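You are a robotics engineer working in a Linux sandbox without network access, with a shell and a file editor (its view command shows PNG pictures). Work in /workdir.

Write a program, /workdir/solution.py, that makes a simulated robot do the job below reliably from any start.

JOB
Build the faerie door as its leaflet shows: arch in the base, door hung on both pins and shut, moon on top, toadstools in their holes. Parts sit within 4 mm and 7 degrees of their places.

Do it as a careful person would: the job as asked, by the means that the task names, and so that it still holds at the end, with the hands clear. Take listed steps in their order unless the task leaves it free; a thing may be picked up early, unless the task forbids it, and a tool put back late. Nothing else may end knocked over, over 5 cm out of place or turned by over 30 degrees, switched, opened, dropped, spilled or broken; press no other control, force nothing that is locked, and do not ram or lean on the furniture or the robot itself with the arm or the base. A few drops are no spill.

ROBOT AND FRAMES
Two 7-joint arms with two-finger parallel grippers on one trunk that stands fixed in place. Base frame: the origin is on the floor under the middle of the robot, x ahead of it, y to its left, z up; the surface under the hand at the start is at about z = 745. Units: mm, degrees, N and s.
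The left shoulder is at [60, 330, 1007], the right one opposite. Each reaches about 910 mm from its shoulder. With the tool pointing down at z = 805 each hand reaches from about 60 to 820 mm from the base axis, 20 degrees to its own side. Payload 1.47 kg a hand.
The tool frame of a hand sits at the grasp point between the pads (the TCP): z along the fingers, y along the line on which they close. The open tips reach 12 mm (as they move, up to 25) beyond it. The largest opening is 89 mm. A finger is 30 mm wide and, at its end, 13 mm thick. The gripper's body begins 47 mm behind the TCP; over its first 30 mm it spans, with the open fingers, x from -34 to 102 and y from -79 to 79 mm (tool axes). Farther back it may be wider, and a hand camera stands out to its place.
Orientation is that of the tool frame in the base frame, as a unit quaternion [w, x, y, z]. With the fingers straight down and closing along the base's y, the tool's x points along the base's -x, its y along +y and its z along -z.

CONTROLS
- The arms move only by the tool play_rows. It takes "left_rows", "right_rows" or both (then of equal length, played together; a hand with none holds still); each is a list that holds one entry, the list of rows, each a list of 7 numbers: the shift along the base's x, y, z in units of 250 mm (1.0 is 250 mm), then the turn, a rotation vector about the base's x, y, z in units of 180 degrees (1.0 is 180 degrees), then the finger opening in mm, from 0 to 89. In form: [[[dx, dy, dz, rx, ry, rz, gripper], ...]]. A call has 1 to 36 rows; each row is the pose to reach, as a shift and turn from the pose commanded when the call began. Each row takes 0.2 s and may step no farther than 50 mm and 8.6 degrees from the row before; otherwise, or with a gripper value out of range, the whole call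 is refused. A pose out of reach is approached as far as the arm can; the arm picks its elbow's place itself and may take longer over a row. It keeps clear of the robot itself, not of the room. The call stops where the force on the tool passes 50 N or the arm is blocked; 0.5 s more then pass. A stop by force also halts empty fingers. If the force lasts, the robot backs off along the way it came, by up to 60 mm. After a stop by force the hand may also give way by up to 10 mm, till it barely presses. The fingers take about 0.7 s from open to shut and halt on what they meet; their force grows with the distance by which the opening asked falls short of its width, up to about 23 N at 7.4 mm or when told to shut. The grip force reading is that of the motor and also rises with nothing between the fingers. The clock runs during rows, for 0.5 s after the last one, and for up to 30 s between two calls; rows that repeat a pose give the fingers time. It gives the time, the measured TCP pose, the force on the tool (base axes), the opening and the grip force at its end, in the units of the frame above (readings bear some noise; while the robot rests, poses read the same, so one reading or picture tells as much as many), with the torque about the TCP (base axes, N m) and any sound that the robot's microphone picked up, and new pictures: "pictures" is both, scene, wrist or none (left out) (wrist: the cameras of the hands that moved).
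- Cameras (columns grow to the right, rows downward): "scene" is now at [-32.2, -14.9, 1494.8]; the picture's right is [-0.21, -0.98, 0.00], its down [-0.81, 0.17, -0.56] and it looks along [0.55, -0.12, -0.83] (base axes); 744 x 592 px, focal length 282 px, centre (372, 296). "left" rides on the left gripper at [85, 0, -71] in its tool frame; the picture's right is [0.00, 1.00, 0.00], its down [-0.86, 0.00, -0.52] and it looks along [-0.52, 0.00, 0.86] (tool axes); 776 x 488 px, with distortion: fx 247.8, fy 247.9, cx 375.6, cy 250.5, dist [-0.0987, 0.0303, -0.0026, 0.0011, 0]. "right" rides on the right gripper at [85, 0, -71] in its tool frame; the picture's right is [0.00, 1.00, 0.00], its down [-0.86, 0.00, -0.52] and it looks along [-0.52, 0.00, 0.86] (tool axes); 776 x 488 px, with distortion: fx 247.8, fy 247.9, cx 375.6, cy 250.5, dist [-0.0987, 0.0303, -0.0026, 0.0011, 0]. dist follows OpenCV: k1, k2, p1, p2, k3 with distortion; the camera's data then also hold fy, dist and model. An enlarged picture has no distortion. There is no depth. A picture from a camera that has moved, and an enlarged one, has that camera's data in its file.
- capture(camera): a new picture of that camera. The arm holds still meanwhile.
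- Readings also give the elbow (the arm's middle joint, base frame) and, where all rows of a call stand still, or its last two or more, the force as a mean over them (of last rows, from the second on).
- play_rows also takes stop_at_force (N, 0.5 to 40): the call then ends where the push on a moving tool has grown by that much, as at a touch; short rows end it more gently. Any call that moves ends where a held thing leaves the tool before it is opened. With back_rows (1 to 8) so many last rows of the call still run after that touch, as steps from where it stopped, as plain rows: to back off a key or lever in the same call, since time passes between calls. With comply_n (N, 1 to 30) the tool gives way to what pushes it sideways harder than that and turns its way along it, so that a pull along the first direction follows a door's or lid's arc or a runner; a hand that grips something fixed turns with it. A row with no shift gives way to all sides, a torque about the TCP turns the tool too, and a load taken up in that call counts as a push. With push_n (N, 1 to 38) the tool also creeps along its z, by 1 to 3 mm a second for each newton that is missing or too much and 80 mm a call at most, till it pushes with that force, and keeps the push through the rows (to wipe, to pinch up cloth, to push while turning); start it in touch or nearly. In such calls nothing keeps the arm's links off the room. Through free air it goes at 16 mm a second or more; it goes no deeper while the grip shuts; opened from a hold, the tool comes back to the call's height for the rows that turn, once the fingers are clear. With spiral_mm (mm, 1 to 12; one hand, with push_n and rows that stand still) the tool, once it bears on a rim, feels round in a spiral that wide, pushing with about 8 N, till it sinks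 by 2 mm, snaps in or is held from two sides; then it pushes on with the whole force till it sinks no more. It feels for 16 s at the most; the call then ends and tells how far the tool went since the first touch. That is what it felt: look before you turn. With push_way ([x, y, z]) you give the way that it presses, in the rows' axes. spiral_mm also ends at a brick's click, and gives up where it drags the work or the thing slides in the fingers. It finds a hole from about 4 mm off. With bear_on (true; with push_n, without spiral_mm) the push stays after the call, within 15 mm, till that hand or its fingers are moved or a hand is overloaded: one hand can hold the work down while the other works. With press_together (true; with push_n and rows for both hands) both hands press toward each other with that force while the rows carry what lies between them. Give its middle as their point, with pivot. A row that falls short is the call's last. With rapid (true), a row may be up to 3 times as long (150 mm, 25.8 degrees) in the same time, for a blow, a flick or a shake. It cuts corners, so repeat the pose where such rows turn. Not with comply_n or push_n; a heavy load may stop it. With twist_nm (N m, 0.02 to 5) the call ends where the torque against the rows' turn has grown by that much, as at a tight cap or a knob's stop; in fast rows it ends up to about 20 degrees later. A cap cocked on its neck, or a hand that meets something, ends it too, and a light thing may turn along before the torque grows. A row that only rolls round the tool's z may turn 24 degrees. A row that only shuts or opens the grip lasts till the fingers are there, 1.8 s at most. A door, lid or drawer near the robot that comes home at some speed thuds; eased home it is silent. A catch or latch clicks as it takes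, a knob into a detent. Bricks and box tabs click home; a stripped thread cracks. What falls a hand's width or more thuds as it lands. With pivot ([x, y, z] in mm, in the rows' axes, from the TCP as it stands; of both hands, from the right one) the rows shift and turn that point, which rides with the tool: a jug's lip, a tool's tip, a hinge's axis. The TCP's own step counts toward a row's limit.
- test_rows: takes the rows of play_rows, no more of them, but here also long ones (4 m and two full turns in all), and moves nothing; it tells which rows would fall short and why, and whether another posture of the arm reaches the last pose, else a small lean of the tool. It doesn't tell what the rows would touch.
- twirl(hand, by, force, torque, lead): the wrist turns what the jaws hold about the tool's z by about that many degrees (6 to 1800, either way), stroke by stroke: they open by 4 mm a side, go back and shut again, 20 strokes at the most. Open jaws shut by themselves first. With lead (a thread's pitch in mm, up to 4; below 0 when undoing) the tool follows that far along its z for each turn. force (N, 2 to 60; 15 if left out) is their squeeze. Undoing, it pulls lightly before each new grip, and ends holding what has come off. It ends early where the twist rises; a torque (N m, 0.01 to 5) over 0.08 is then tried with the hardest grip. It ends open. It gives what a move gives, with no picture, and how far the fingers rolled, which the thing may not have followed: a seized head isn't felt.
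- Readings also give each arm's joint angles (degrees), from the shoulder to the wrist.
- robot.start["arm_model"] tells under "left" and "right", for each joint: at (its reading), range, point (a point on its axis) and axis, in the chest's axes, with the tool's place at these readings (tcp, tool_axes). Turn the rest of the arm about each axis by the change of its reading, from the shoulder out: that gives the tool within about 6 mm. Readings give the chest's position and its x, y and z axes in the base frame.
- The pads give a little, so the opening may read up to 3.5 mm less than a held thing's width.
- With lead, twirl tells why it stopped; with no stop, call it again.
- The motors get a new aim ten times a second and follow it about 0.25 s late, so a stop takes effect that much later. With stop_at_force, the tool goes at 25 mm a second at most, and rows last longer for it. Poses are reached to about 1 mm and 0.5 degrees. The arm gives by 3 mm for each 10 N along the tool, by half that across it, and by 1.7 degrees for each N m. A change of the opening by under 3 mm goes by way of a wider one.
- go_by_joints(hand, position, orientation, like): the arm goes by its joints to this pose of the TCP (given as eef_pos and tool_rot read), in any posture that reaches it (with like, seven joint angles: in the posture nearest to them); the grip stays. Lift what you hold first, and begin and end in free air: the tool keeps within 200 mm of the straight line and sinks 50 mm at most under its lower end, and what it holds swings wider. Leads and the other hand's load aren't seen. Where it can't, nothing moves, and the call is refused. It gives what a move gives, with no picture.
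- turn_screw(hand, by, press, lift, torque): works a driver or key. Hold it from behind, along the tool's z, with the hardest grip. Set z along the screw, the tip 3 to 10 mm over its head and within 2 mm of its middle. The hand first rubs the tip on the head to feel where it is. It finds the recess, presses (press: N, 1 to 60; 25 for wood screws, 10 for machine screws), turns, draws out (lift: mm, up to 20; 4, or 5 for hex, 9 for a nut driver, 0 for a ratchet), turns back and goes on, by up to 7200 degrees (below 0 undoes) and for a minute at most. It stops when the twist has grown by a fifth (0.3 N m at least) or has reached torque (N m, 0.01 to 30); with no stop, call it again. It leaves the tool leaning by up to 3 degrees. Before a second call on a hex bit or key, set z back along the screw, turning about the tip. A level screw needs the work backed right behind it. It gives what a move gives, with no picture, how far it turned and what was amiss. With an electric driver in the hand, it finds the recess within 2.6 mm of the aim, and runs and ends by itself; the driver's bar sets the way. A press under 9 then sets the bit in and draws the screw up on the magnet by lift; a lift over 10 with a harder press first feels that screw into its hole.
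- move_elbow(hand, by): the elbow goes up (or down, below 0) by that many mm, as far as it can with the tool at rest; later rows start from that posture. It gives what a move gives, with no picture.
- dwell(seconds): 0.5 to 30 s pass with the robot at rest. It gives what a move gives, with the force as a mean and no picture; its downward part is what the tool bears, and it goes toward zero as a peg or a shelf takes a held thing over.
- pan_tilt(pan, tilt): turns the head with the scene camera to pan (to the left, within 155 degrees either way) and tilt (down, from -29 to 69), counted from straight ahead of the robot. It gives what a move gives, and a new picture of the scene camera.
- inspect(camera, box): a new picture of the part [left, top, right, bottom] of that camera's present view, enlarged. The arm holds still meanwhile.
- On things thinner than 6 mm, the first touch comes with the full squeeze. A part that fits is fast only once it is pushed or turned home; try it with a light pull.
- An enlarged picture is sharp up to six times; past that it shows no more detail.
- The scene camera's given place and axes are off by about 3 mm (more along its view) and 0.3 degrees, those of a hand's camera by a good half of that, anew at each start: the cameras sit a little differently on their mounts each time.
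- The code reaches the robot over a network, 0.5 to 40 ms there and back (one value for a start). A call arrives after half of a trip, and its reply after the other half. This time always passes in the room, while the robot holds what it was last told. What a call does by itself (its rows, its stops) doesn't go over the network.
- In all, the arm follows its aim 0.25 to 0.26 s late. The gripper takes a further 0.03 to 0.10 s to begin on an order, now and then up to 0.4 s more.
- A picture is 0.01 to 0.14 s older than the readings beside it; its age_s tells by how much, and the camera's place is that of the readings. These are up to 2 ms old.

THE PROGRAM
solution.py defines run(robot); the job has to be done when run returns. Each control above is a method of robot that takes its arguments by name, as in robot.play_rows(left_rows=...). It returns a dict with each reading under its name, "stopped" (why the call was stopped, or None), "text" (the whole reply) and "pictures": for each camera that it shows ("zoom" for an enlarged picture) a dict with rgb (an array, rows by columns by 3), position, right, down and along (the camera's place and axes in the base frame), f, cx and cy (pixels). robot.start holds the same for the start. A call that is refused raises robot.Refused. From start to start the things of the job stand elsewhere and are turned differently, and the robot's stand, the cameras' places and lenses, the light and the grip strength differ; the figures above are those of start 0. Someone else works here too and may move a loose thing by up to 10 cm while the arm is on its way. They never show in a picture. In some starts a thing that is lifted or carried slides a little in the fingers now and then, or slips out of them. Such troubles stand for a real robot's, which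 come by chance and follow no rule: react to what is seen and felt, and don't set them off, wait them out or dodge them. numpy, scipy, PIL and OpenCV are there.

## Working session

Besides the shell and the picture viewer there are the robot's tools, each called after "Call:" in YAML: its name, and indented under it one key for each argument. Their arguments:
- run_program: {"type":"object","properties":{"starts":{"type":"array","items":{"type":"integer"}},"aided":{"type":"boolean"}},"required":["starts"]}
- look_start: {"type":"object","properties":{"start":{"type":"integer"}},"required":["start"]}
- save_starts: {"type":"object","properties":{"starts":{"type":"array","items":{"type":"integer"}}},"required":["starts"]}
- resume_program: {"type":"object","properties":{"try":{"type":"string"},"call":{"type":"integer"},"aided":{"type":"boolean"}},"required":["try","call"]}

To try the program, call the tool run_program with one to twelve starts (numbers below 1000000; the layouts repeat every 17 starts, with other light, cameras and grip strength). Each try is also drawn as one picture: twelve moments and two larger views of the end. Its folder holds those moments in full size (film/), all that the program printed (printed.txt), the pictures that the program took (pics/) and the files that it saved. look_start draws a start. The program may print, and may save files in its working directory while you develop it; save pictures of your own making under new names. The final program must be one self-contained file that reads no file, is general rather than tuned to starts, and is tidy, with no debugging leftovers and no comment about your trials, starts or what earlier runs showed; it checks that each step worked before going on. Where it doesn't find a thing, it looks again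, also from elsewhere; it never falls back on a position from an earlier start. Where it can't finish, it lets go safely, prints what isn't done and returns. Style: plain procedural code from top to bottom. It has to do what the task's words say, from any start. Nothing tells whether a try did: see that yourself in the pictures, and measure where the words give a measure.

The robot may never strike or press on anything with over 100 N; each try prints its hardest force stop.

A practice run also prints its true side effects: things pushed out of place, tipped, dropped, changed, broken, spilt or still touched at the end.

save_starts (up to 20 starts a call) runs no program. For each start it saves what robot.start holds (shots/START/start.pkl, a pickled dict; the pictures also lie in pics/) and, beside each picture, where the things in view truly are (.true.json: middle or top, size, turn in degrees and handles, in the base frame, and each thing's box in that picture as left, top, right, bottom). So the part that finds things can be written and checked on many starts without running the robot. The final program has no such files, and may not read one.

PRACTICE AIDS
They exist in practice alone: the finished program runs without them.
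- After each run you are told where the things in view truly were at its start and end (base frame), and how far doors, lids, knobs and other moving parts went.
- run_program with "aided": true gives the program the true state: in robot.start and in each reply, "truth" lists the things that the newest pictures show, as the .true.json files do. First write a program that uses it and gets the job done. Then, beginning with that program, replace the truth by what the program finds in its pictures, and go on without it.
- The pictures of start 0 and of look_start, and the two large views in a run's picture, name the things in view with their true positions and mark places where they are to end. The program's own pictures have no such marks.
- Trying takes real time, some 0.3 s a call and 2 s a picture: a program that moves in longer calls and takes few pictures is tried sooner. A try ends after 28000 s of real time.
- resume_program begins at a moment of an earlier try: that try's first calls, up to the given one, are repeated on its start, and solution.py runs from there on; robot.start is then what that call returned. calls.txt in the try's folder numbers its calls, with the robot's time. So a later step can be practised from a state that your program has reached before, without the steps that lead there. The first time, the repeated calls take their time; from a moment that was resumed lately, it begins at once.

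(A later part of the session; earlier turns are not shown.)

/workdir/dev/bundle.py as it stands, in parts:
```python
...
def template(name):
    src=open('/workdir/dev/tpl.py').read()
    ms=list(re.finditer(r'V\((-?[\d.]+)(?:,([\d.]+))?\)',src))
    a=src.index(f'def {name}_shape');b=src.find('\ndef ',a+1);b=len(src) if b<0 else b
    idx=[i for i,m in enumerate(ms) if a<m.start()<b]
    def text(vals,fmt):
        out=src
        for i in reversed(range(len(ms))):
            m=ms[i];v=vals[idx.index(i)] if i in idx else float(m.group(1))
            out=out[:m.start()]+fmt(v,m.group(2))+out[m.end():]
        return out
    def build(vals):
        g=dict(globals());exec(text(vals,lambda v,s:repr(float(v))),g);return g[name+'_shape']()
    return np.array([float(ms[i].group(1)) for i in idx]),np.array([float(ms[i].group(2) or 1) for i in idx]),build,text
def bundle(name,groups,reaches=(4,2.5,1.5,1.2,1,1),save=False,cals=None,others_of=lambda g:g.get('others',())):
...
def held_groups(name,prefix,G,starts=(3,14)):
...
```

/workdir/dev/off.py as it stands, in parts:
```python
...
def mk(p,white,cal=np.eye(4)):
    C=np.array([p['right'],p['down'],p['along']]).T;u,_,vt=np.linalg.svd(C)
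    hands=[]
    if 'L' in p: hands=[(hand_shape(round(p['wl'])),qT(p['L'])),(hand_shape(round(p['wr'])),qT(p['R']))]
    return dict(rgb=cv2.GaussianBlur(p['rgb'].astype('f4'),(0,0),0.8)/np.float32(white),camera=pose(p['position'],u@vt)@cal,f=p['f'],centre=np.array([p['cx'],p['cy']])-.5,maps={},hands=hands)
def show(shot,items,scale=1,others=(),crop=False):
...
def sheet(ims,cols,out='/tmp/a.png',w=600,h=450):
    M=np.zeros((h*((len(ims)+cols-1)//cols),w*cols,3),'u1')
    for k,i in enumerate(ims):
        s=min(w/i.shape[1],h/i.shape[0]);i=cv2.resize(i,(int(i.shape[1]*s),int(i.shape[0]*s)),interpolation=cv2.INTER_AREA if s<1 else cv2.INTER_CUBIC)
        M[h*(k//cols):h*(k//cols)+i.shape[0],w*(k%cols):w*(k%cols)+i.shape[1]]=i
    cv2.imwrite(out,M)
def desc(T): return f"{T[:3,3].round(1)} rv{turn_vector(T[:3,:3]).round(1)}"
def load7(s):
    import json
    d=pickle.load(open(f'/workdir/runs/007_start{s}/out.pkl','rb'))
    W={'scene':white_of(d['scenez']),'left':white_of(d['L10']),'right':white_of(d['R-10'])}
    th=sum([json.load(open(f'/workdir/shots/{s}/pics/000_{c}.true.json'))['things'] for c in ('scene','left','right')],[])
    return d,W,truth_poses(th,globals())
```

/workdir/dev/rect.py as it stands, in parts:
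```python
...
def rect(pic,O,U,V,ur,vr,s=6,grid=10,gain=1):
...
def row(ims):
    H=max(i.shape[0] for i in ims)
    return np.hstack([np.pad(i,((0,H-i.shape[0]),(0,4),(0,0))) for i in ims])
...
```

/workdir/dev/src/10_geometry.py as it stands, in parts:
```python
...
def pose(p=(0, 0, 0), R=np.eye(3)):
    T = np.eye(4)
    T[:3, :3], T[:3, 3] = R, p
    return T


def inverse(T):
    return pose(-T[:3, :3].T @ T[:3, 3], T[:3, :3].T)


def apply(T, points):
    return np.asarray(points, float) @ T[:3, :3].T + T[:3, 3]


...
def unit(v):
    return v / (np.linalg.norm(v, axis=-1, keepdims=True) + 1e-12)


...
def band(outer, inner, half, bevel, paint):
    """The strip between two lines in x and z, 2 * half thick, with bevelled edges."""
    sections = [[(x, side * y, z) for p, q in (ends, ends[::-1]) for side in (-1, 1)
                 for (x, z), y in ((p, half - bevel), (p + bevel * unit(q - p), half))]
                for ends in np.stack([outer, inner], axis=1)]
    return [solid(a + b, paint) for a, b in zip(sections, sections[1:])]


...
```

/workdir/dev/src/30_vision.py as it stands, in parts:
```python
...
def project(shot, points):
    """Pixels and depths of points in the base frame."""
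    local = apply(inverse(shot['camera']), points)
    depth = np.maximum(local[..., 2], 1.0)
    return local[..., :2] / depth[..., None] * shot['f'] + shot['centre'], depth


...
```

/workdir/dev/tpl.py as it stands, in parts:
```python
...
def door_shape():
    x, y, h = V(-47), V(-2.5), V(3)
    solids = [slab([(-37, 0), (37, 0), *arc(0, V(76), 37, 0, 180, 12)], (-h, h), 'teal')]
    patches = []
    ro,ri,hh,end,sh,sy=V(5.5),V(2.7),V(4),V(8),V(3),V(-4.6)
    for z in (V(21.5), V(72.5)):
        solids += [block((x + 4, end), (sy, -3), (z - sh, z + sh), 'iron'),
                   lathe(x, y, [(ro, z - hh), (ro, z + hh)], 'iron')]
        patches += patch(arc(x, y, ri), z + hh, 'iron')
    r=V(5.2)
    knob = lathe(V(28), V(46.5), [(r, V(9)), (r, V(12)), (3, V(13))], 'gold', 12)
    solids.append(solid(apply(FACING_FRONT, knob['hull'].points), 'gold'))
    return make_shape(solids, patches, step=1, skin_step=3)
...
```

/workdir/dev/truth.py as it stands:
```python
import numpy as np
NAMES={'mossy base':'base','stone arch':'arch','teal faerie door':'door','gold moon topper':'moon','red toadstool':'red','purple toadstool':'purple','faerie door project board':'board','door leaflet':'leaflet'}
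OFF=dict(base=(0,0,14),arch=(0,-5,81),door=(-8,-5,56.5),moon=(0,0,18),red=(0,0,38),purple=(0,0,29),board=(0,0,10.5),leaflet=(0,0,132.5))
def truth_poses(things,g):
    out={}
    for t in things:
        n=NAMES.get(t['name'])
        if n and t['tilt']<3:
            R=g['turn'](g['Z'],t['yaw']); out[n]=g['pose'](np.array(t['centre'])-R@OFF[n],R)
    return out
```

View /tmp/a.png

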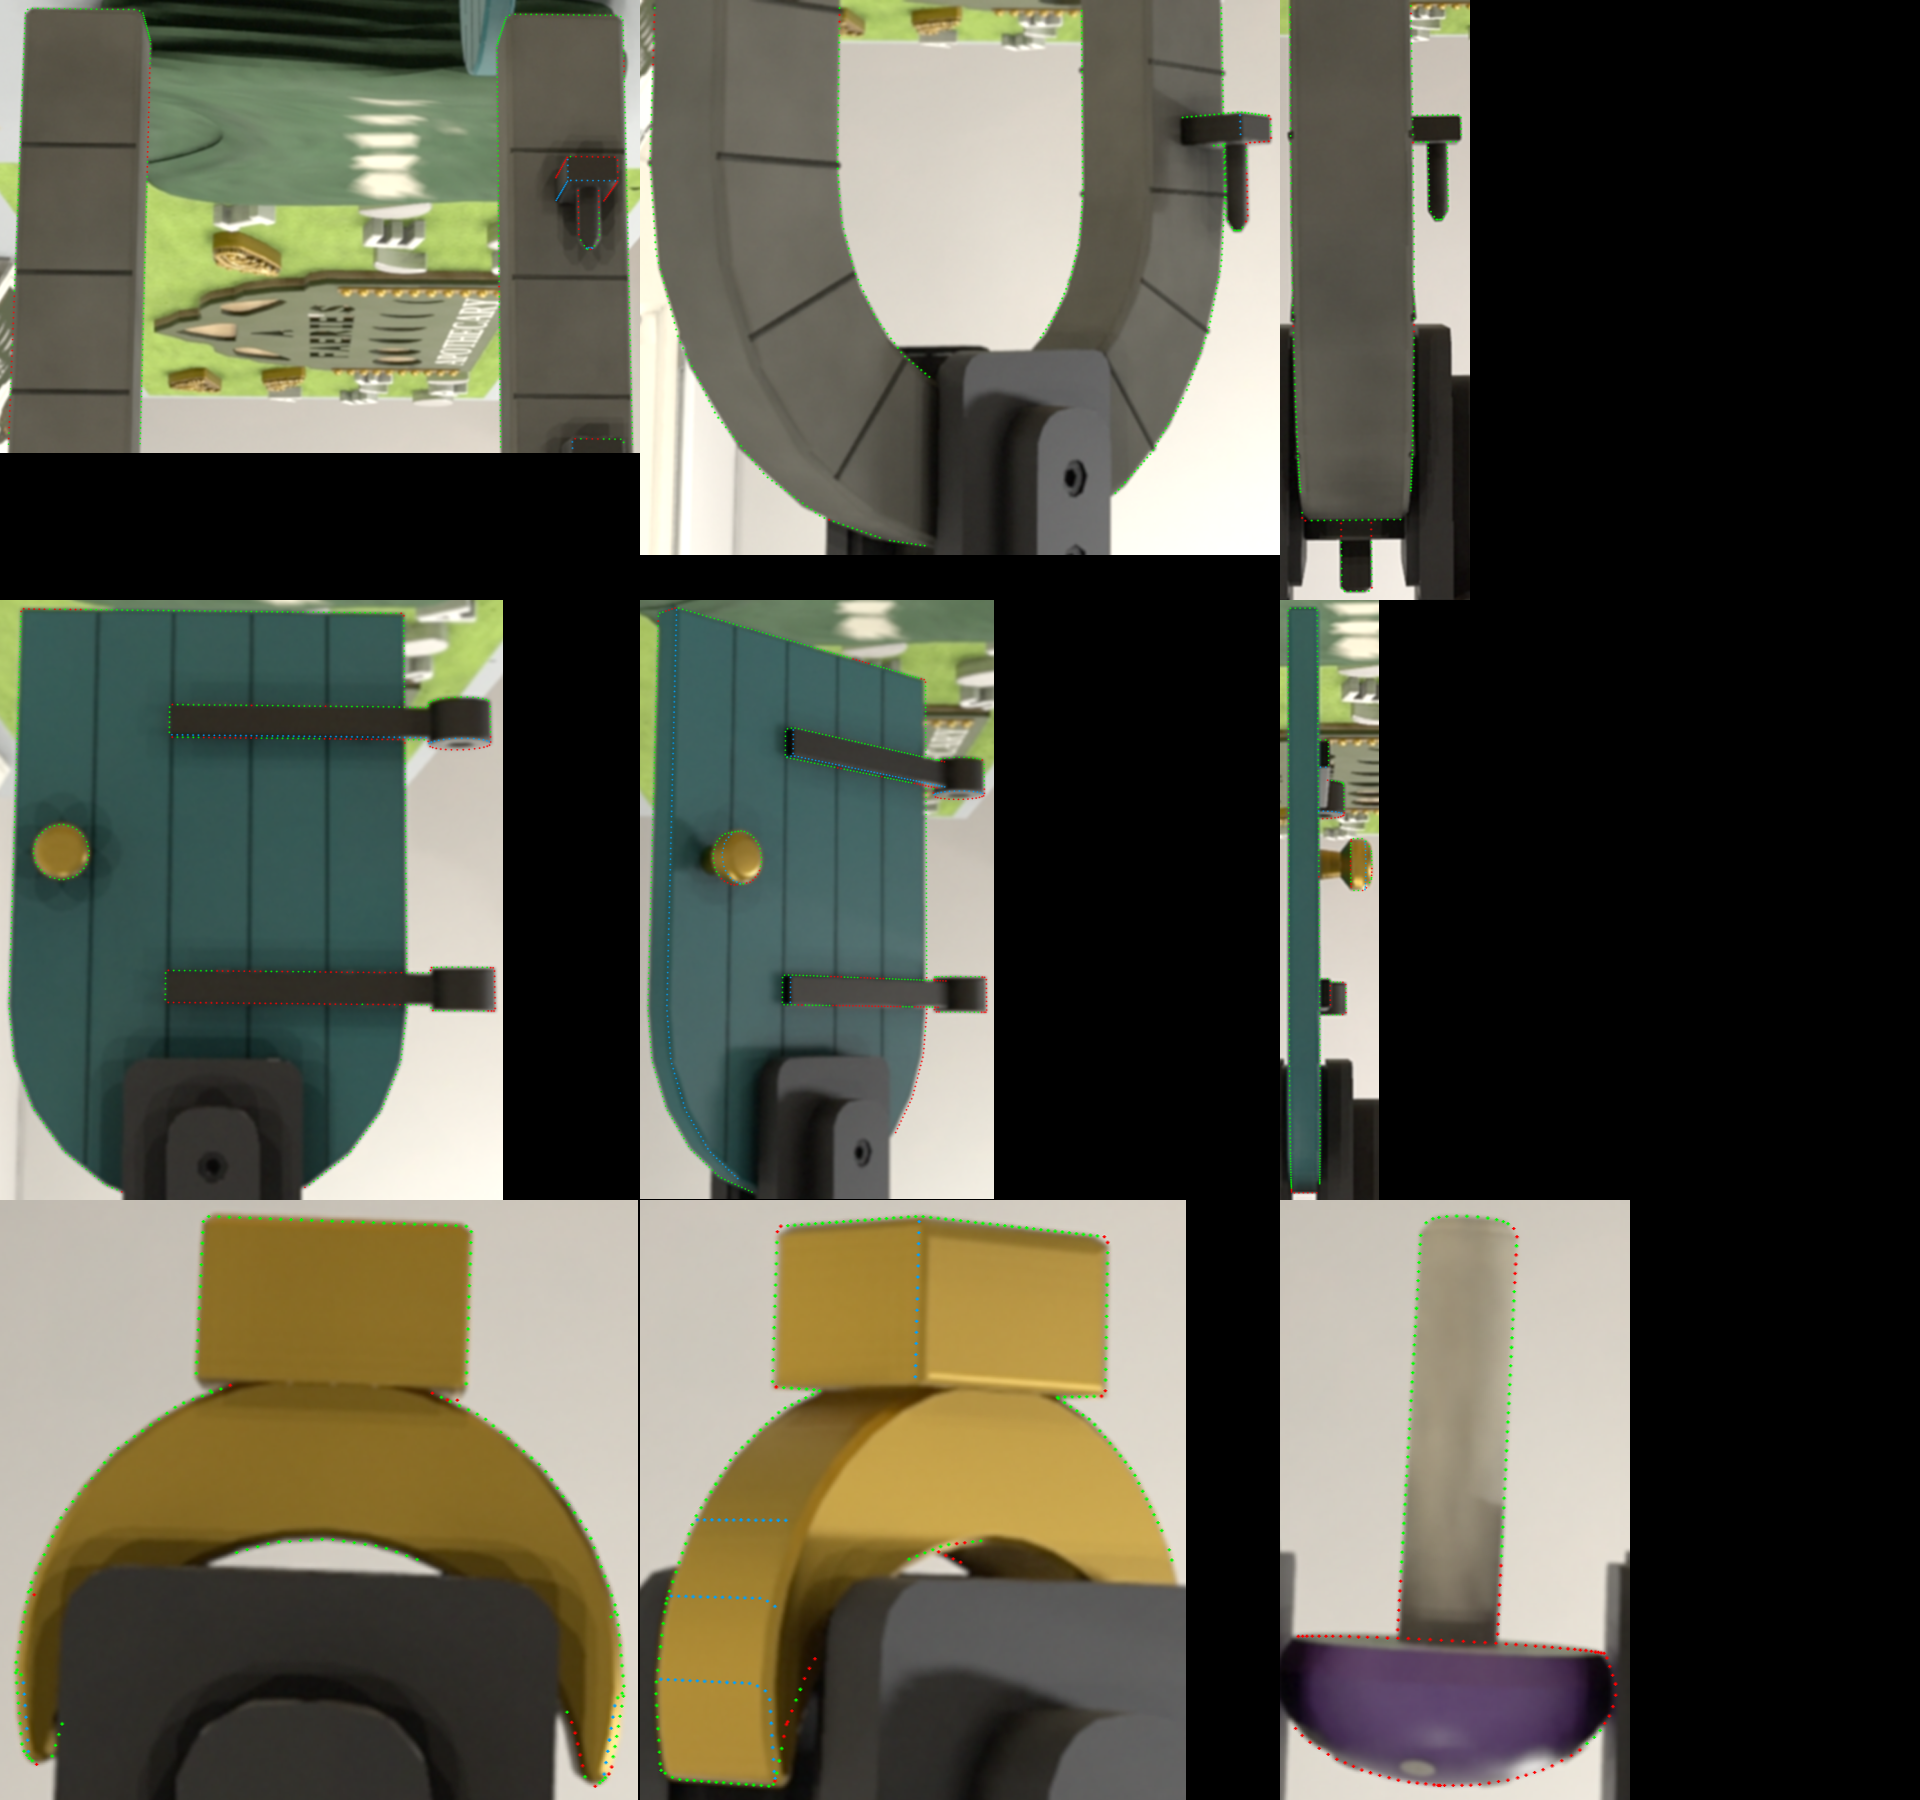

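```bash
cd /workdir && python3 - <<'E'
p='dev/src/10_geometry.py';s=open(p).read()
s=s.replace("(p + bevel * unit(q - p), half))]","(p + (q - p) * min(bevel / np.linalg.norm(q - p), 0.3), half))]")
open(p,'w').write(s)
p='dev/tpl.py';s=open(p).read()
s=s.replace("x, y, h = V(-47), V(-2.5), V(3)","x, y, h = V(-47), V(-4.3), V(2.9)").replace("V(5.5),V(2.7),V(4),V(8),V(3),V(-4.6)","V(6),V(2.5),V(4),V(8),V(3),V(-5.2)").replace("(V(21.5), V(72.5))","(V(22), V(72))").replace("V(28), V(46.5)","V(27), V(48)")
open(p,'w').write(s)
E
cat > /tmp/t.py <<'E'
exec(open('/workdir/dev/off.py').read());exec(open('/workdir/dev/bundle.py').read())
L={s:load7(s) for s in (5,6,15)}
F=np.diag([1.,-1,-1])
gs=[dict(T=TT['board'],others=[(SHAPES[n],TT[n]) for n in ('base','arch','door')],shots=[(f'{k[0]}{s}',mk(d[k],W['right' if k[0]=='R' else 'left'])) for k in d if k[0] in 'LR' and k[1]!='w']) for s,(d,W,TT) in L.items()]
board,cs,cal=bundle('board',gs,reaches=(6,5,4,2.5,1.5,1))
ims=[show(cs(*gs[i]['shots'][j]),[(board,gs[i]['T'])],2,crop=True,others=gs[i]['others']) for i,j in ((0,1),(1,5),(2,7),(2,3))]
for g in gs: print(desc(g['T']))
BT=[g['T'] for g in gs]
gs=[dict(T=TT['door'],others=[(board,B)],shots=[(f'L{s}',mk(d[k],W['left'])) for k in d if k.startswith('Ldoor')]) for B,(s,(d,W,TT)) in zip(BT,L.items())]+held_groups('door','door',pose((0,0,111),F))
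cal.update(h3=np.zeros(6),h14=np.zeros(6))
shape,cs,cal=bundle('door',gs,reaches=(6,4,2.5,1.5,1,.7,.7),cals=cal)
ims+=[show(cs(*gs[i]['shots'][j]),[(shape,gs[i]['T'])],3,crop=True) for i,j in ((0,0),(1,1))]
for g,B in zip(gs,BT): print(desc(g['T']),desc(inverse(B)@g['T']))
sheet(ims,2,w=950,h=600)
import json
for s in (6,15):
  for t in json.load(open(f'/workdir/shots/{s}/pics/000_scene.true.json'))['things']:
    if 'red' in t['name']: print(t)
E
time python3 /tmp/t.py
```

```text
board rms 0.207 meanw 0.26
  21>20.94(0.04) -198>-198.05(0.10) -62>-61.99(0.07) 53>53.08(0.05) 87>87.15(0.05) -160>-158.31(0.11) -100>-96.63(0.10) -52>-56.07(0.08) -43>-43.85(0.05) -160>-158.10(0.13) -100>-96.58(0.10) -36>-36.74(0.05) -27>-24.52(0.09) 75>75.24(0.08) 195>195.49(0.09) -108>-112.14(0.05) -76>-78.61(0.05) 100>100.28(0.05) -92>-95.38(0.05) 8>7.98(0.04) 170>170.38(0.05) -92>-95.34(0.05) 6.2>6.03(0.04)
  cal {'L15': [-3.13, -0.24, 0.23, -0.18, 0.26, -0.2], 'L5': [0.58, -1.41, -2.05, -0.07, 0.16, 0.02], 'L6': [-1.91, -0.36, -0.99, 0.08, -0.14, -0.06], 'R15': [1.62, -0.7, -0.83, -0.12, 0.16, -0.35], 'R5': [-1.34, -0.21, 1.21, -0.27, -0.16, 0.02], 'R6': [-1.83, -1.69, -0.27, 0.02, -0.09, -0.04]}
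[424.1 -47.6 744.4] rv[ -0.1   0.  -90.4]
[517.3 -88.6 738.6] rv[ -0.1   0.1 -89.9]
[423.7 -19.4 745.2] rv[  0.    0.1 -90.7]
door rms 0.076 meanw 0.41
  -47>-47.15(0.05) -4.3>-4.13(0.05) 2.9>2.84(0.02) 76>76.01(0.06) 6>5.93(0.03) 2.5>1.68(0.16) 4>3.91(0.03) 8>7.96(0.06) 3>2.95(0.03) -5.2>-4.97(0.05) 22>21.92(0.04) 72>72.12(0.05) 5.2>4.97(0.05) 27>27.24(0.06) 48>47.99(0.07) 9>8.93(0.11) 12>12.09(0.10) 13>13.00(0.09)
  cal {'L15': [-0.83, 0.38, 0.23, -0.08, -0.03, 0.02], 'L5': [0.77, -1.15, -0.69, 0.02, 0.14, 0.04], 'L6': [-1.68, -0.34, -0.2, 0.0, -0.12, 0.01], 'R15': [1.62, -0.7, -0.83, -0.12, 0.16, -0.35], 'R5': [-1.34, -0.21, 1.21, -0.27, -0.16, 0.02], 'R6': [-1.83, -1.69, -0.27, 0.02, -0.09, -0.04], 'h3': [2.15, -0.11, -0.81, -0.01, 0.16, -0.13], 'h14': [0.57, -0.16, -1.12, -0.01, 0.07, 0.13]}
[385.5  83.1 752.9] rv[  0.1  -0.1 -90.3] [-130.4  -39.5    8.6] rv[0.2 0.  0.1]
[476.6  40.5 750.8] rv[  0.2   0.  -89.9] [-129.2  -40.5   12.1] rv[ 0.2  0.1 -0. ]
[384.5 111.9 754. ] rv[  0.2  -0.  -91. ] [-130.8  -40.7    8.6] rv[ 0.2  0.  -0.3]
{'name': 'red toadstool', 'centre': [379.0, -313.0, 766.0], 'size': [48.0, 48.0, 76.0], 'yaw': -175.0, 'tilt': 66, 'foot_top_z': [724.0, 809.0], 'box': [415, 316, 438, 331]}
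{'name': 'red toadstool', 'centre': [604.0, 148.0, 762.0], 'size': [48.0, 48.0, 76.0], 'yaw': 98.0, 'tilt': 74, 'foot_top_z': [719.0, 805.0], 'box': [325, 222, 341, 248]}
real	0m54.301s
user	0m36.268s
sys	0m29.410s
```

View /tmp/a.png

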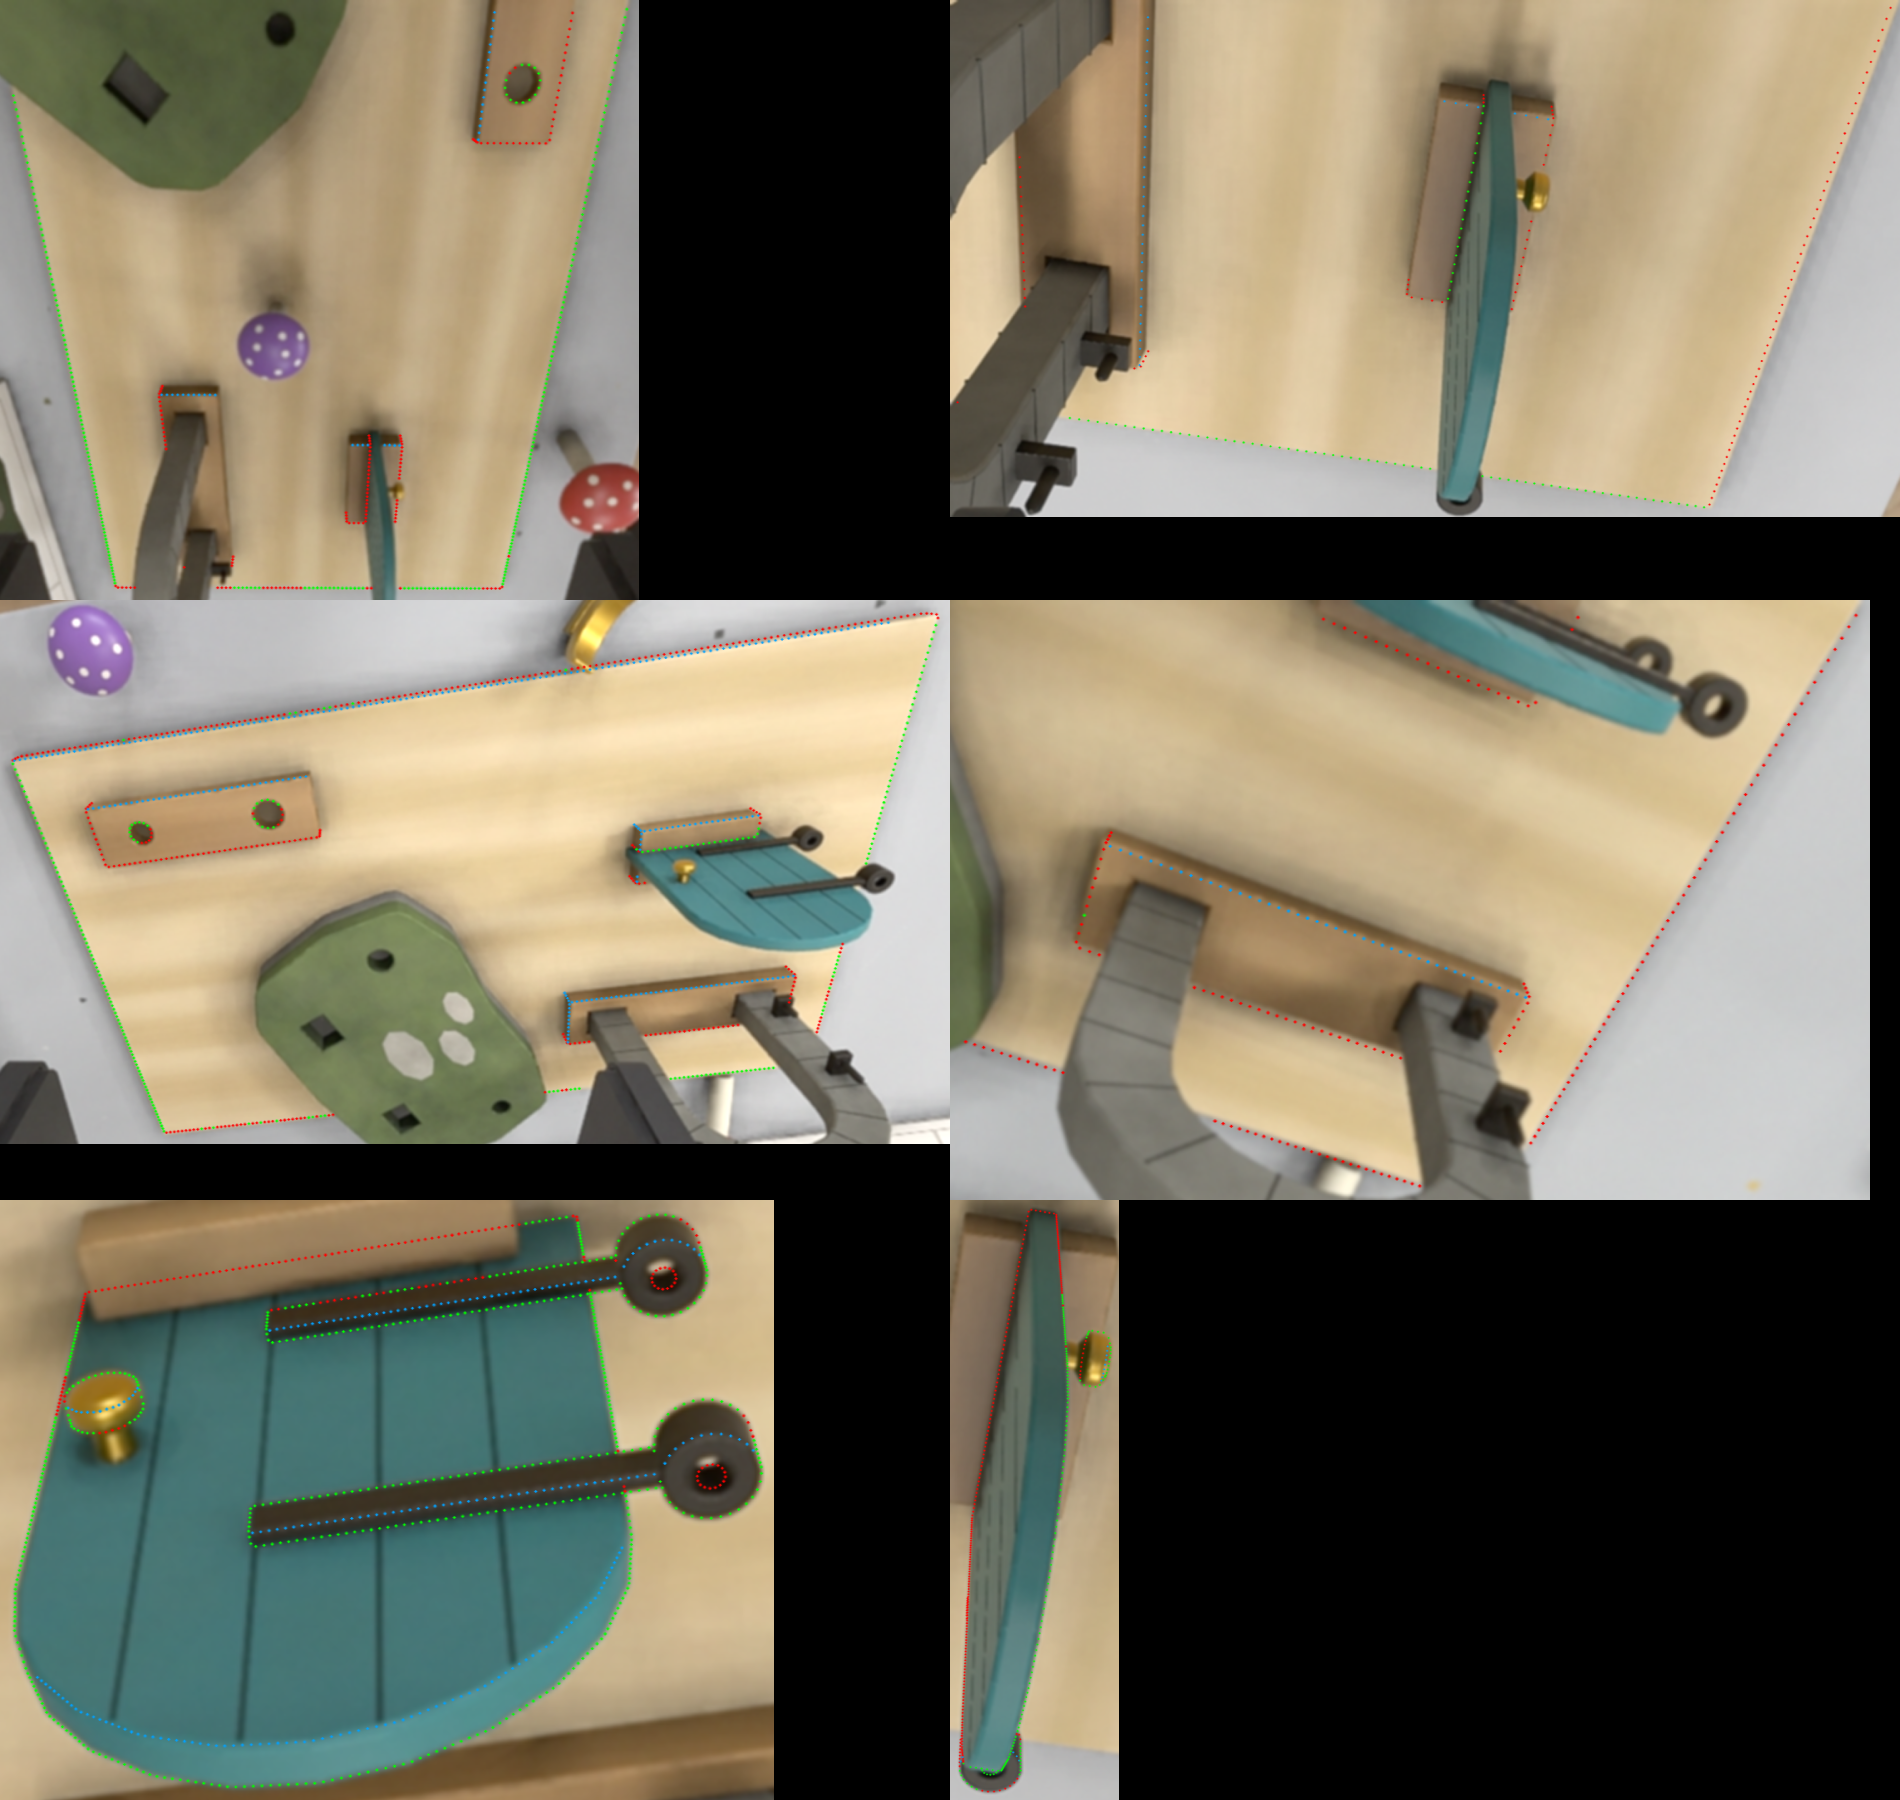

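```bash
cd /workdir && python3 - <<'E'
exec(open('dev/off.py').read())
d,W,TT=load7(15);d5,_,T5=load7(5)
print(TT.keys(),T5.keys())
st=pickle.load(open('shots/3/start.pkl','rb'))
print([k for k in st]);print({k:v for k,v in st['pictures']['left'].items() if k!='rgb'})
for h in ('left','right'):
  print(h,{k:np.array(v).round(2).tolist() for k,v in st['arm_model'][h].items()})
import json
for s in range(17):
  th={t['name']:t for c in ('scene','left','right') for t in json.load(open(f'shots/{s}/pics/000_{c}.true.json'))['things']}
  print(s,[(n[-7:],th[n]['centre'][:2],th[n].get('yaw')) for n in ('faerie door project board','mossy base','door leaflet','laundry tray') if n in th])
sheet([x['rgb'][...,::-1] for x in (d['scenez'],d5['scenez'],d['Lw90'],d['Lw10'])],2,w=900,h=640)
E
```

```text
dict_keys(['base', 'arch', 'door', 'moon', 'purple', 'board', 'leaflet']) dict_keys(['base', 'arch', 'door', 'red', 'purple', 'board', 'leaflet'])
['stopped', 'text', 'clock', 'left_eef_pos', 'left_tool_rot', 'left_wrist_force', 'left_moment', 'left_grip_width', 'left_gripper_force', 'left_joint angles', 'left_elbow', 'right_eef_pos', 'right_tool_rot', 'right_wrist_force', 'right_moment', 'right_grip_width', 'right_gripper_force', 'right_joint angles', 'right_elbow', 'chest position', 'chest axes', 'head pan, tilt', 'pictures', 'arm_model']
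{'position': array([ 298.5,   81.1, 1178.9]), 'right': array([0., 1., 0.]), 'down': array([ 0.86, -0.  ,  0.52]), 'along': array([ 0.52, -0.  , -0.86]), 'f': 247.8, 'cx': 375.6, 'cy': 250.5, 'fy': 247.9, 'dist': array([-0.1 ,  0.03, -0.  ,  0.  ,  0.  ]), 'model': 'radial', 'age_s': 0.028}Traceback (most recent call last):
  File "<stdin>", line 7, in <module>
numpy._core._exceptions._UFuncOutputCastingError: Cannot cast ufunc 'multiply' output from dtype('float64') to dtype('bool') with casting rule 'same_kind'
```

View /tmp/a.png

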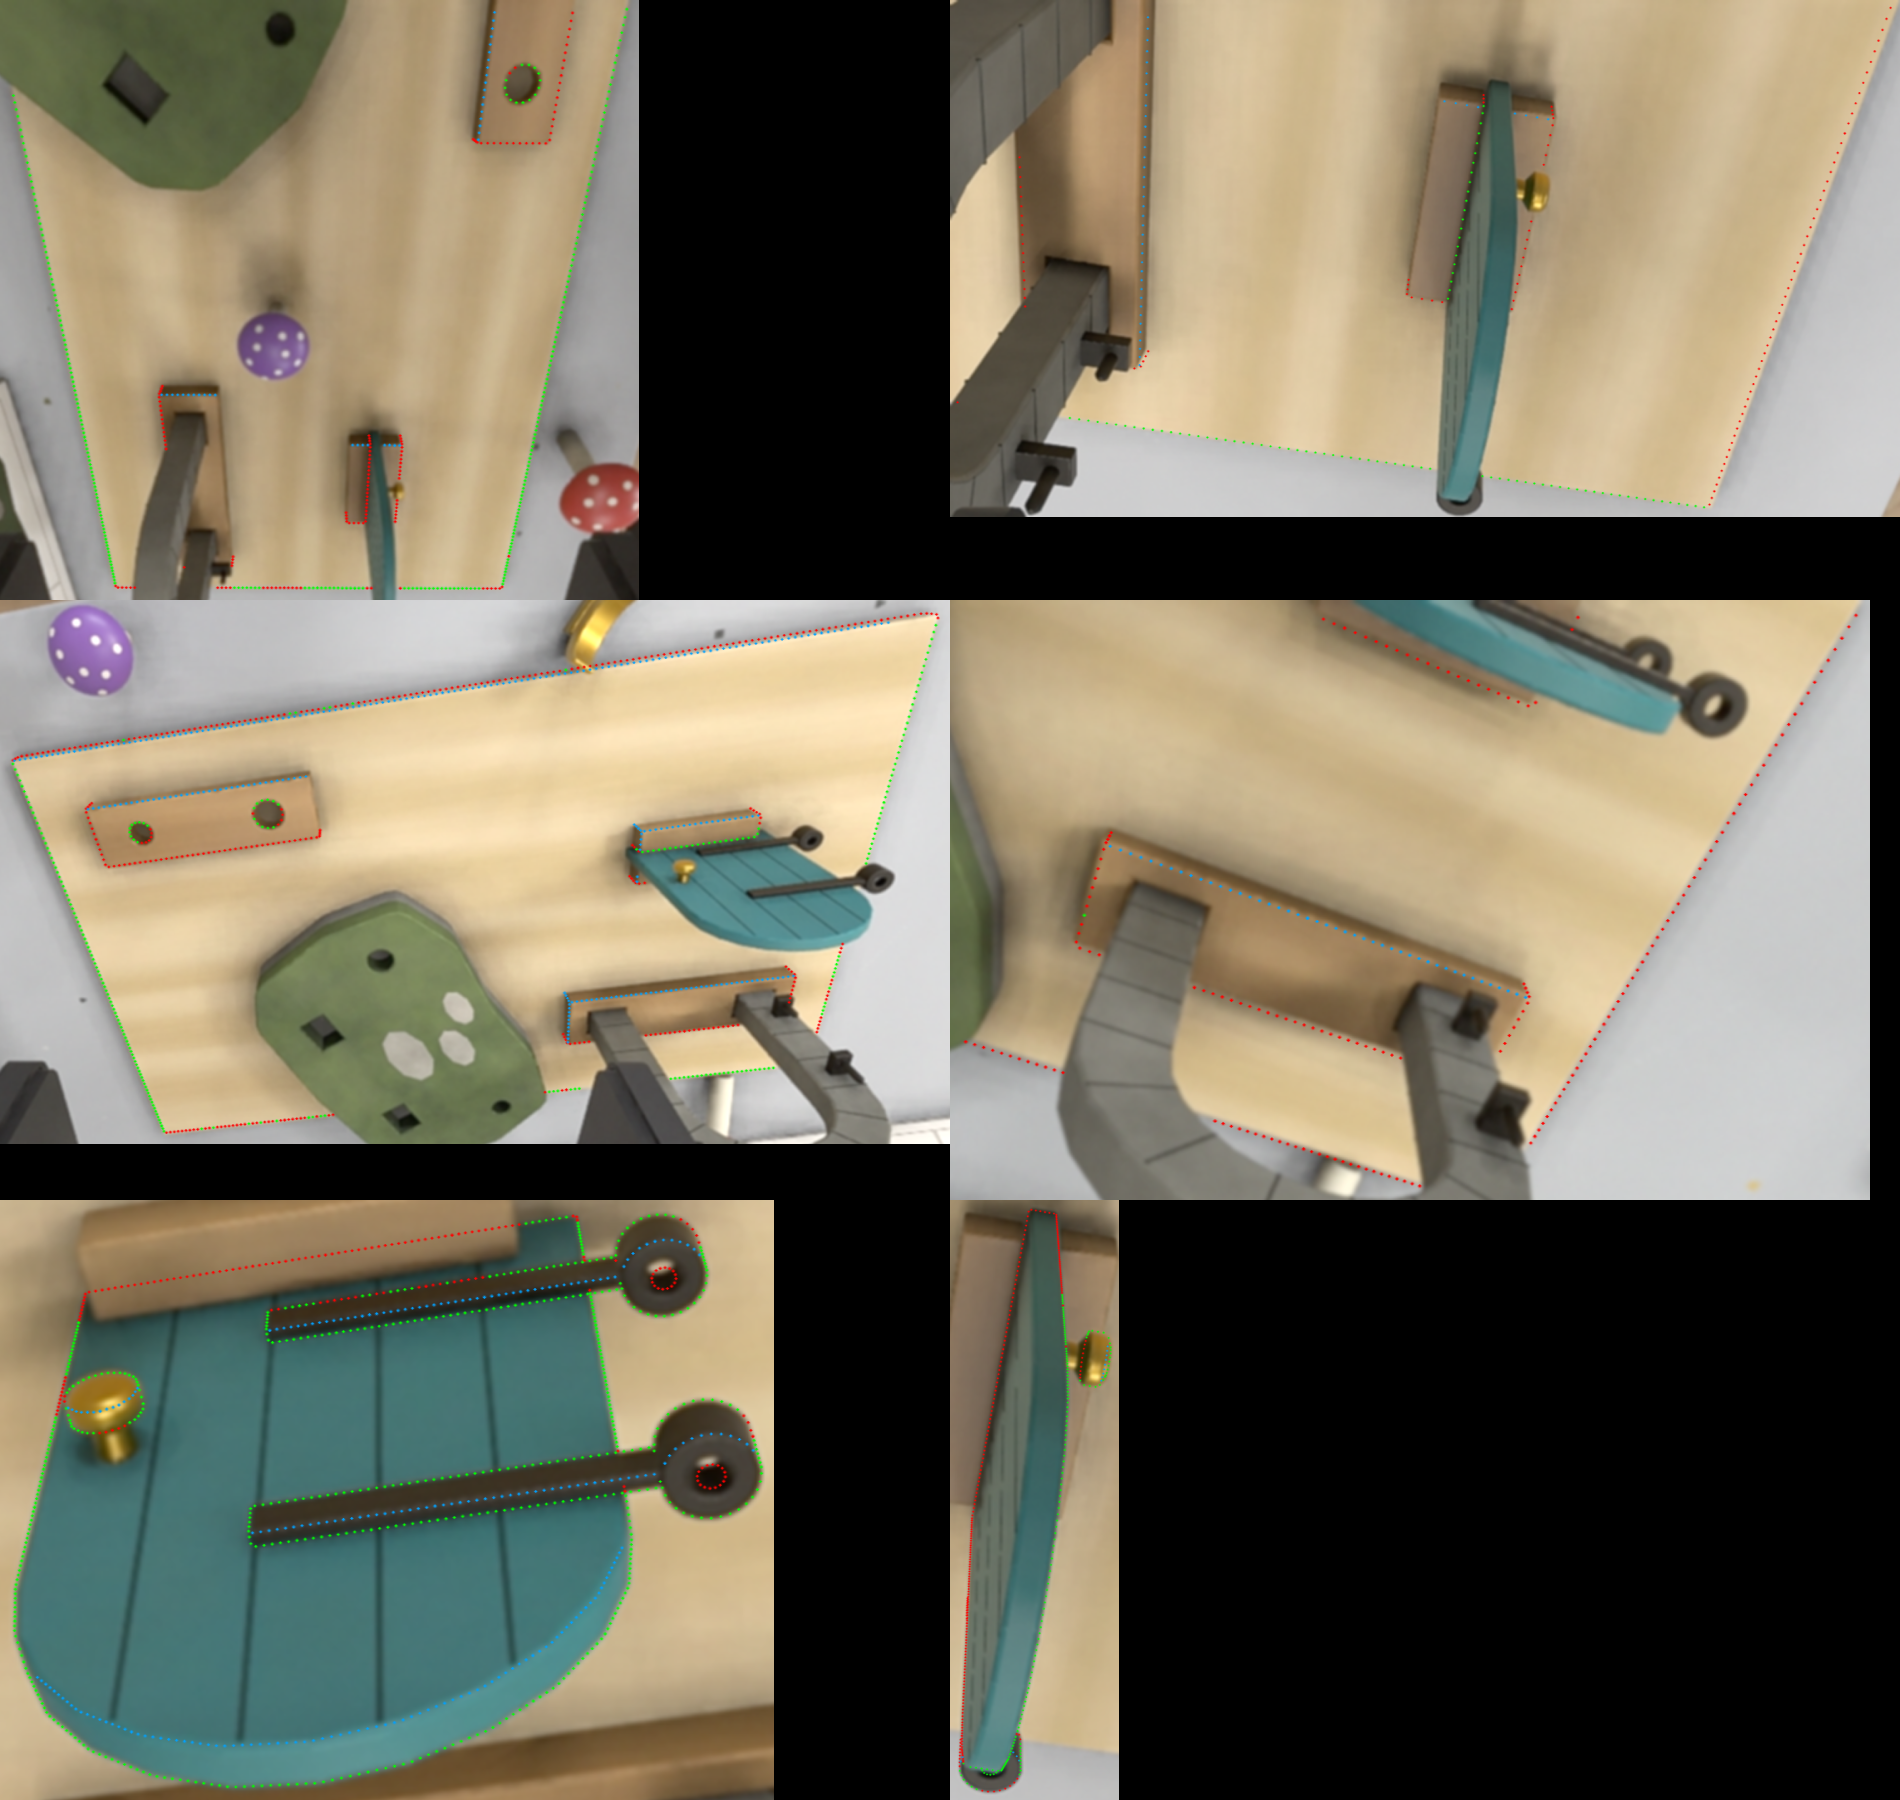

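```bash
cd /workdir && python3 - <<'E'
exec(open('dev/off.py').read())
d,W,TT=load7(15);d5,_,T5=load7(5)
st=pickle.load(open('shots/3/start.pkl','rb'))
for h in ('left','right'):
  print(h,st['arm_model'][h])
import json
for s in range(17):
  th={t['name']:t for c in ('scene','left','right') for t in json.load(open(f'shots/{s}/pics/000_{c}.true.json'))['things']}
  print(s,[(n[-5:],*map(int,th[n]['centre'][:2]),int(th[n].get('yaw'))) for n in ('faerie door project board','mossy base','door leaflet','laundry tray') if n in th])
sheet([x['rgb'][...,::-1] for x in (d['scenez'],d5['scenez'],d['Lw90'],d['Lw10'])],2,w=700,h=480)
E
```

```text
left {'at': [42.16, -13.11, -3.86, 107.47, -0.88, 85.61, -141.51], 'range': [[-175.0, 175.0], [-116.0, 118.0], [-175.0, 175.0], [-3.0, 181.0], [-175.0, 175.0], [-95.0, 178.0], [-175.0, 175.0]], 'point': [[60.0, 330.0, 0.0], [60.0, 330.0, 0.0], [10.7, 374.6, 285.4], [50.9, 343.0, 297.2], [323.7, 127.8, 348.3], [323.7, 127.8, 348.3], [383.2, 80.5, 251.3]], 'axis': [[0.0, 0.0, -1.0], [0.6712, 0.7412, 0.0], [0.1681, -0.1522, -0.9739], [0.6211, 0.7836, -0.0153], [-0.7807, 0.6202, 0.0765], [0.6221, 0.783, 0.0], [0.0001, 0.0, 1.0]], 'slides': [False, False, False, False, False, False, False], 'tcp': [383.2, 80.5, 101.5], 'tool_axes': [[-1.0, -0.0004, 0.0001], [-0.0004, 1.0, 0.0], [-0.0001, 0.0, -1.0]]}
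right {'at': [76.91, -26.85, -65.98, 119.75, -25.49, 73.54, -158.88], 'range': [[-175.0, 175.0], [-116.0, 118.0], [-175.0, 175.0], [-3.0, 181.0], [-175.0, 175.0], [-95.0, 178.0], [-175.0, 175.0]], 'point': [[60.0, -330.0, 0.0], [60.0, -330.0, 0.0], [30.0, -458.9, 261.4], [81.1, -451.2, 271.1], [417.9, -356.7, 241.2], [417.9, -356.7, 241.2], [488.9, -329.3, 144.2]], 'axis': [[0.0, 0.0, 1.0], [-0.974, 0.2265, 0.0], [-0.1023, -0.4399, 0.8922], [-0.2119, 0.886, 0.4125], [0.8946, 0.3458, -0.2831], [-0.3606, 0.9327, -0.0002], [0.0002, -0.0001, -1.0]], 'slides': [False, False, False, False, False, False, False], 'tcp': [488.9, -329.3, -5.6], 'tool_axes': [[-1.0, -0.0003, -0.0002], [-0.0003, 1.0, -0.0001], [0.0002, -0.0001, -1.0]]}
0 [('board', 420, -131, -98), (' base', 449, -344, -12), ('aflet', 715, 87, -90), (' tray', 427, -580, -90)]
1 [('board', 426, -20, -90), (' base', 437, -92, -81), (' tray', 427, -480, -90)]
2 [('board', 461, -178, -96), (' base', 494, -282, -96), ('aflet', 786, 27, -93), (' tray', 477, -630, -90)]
3 [('board', 424, -32, -90), (' base', 504, -144, 127), (' tray', 427, -530, -90)]
4 [('board', 468, 54, -90), (' base', 560, -49, -9), (' tray', 477, -430, -90)]
5 [('board', 424, -47, -90), (' base', 509, -199, -44), ('aflet', 693, 227, -88), (' tray', 427, -530, -90)]
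6 [('board', 517, -90, -90), (' base', 626, -206, -68)]
7 [('board', 517, 10, -90), (' base', 614, -78, 91)]
8 [('board', 459, -123, -90), (' base', 490, -262, -97), (' tray', 477, -630, -90)]
9 [('board', 519, 69, -90), (' base', 633, -77, -22), ('aflet', 807, 267, -96), (' tray', 527, -430, -90)]
10 [('board', 467, -90, -90), (' base', 571, -259, -26), (' tray', 477, -580, -90)]
11 [('board', 416, 85, -92), (' base', 480, -65, -134), (' tray', 427, -430, -90)]
12 [('board', 514, -110, -97), (' base', 506, -314, -147), (' tray', 527, -580, -90)]
13 [('board', 440, -22, -94), (' base', 481, -158, 161), ('aflet', 770, 159, -97), (' tray', 477, -530, -90)]
14 [('board', 417, -40, -90), (' base', 544, -176, -7), ('aflet', 732, 179, -86), (' tray', 427, -530, -90)]
15 [('board', 422, -20, -91), (' base', 489, -66, -154), ('aflet', 738, 209, -89), (' tray', 427, -480, -90)]
16 [('board', 414, -27, -90), (' base', 511, -66, -172), ('aflet', 745, 173, -90)]
```

View /tmp/a.png

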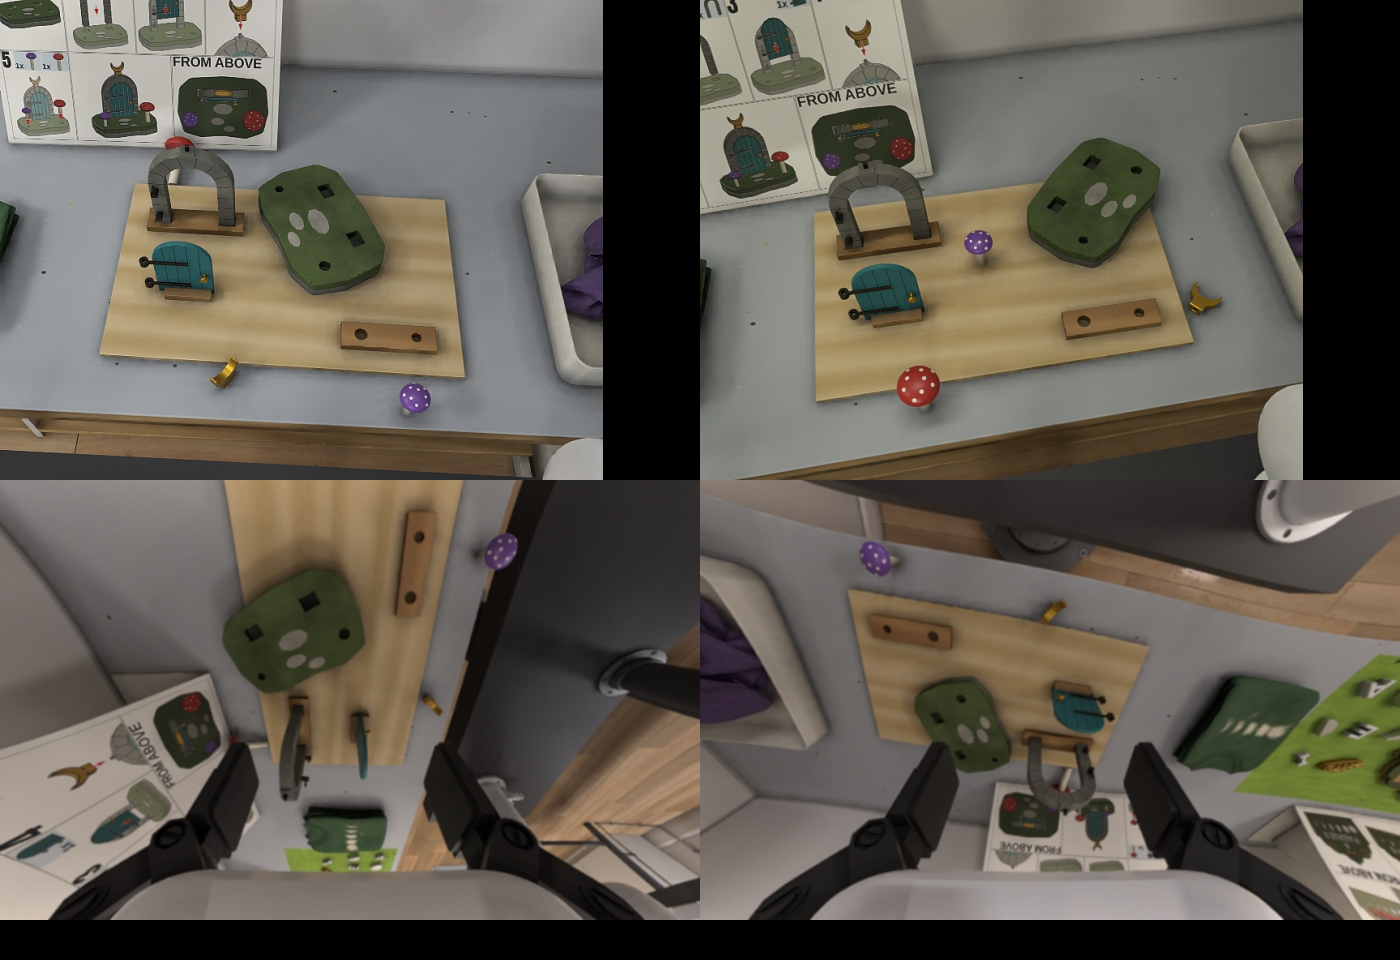

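```bash
cd /workdir && python3 - <<'E'
exec(open('dev/off.py').read())
from rect import rect,row
ims=[]
for s in (15,5):
  d,W,TT=load7(s);T=TT['leaflet'];a=np.radians(27)
  O=apply(T,[0,-92,2]);U=T[:3,0];V=T[:3,:3]@[0,np.sin(a),np.cos(a)]
  ims.append(rect(d['scene'],O,U,V,(-240,240),(-30,330),1.6,20))
  sh=mk(d['scene'],W['scene'])
  def hsv(P):
    px=project(sh,np.array([P]))[0][0].round().astype(int);return cv2.cvtColor(sh['rgb'][px[1]-1:px[1]+2,px[0]-1:px[0]+2].mean((0,1),keepdims=True),cv2.COLOR_RGB2HSV)[0,0]
  print('paper',hsv(O+V*10),hsv(O+V*280+U*120),'moss',hsv(O+V*40+U*140),'wall',hsv(O+V*280+U*260),'table',hsv(O+U*260))
cv2.imwrite('/tmp/a.png',row(ims))
E
```

```text
paper [30.24  0.07  1.26] [34.74  0.08  1.33] moss [78.01  0.3   0.34] wall [21.95  0.04  1.12] table [228.86   0.02   0.86]
paper [36.39  0.09  1.16] [32.56  0.09  1.38] moss [50.02  0.17  0.55] wall [29.14  0.08  1.11] table [223.31   0.01   0.99]
```

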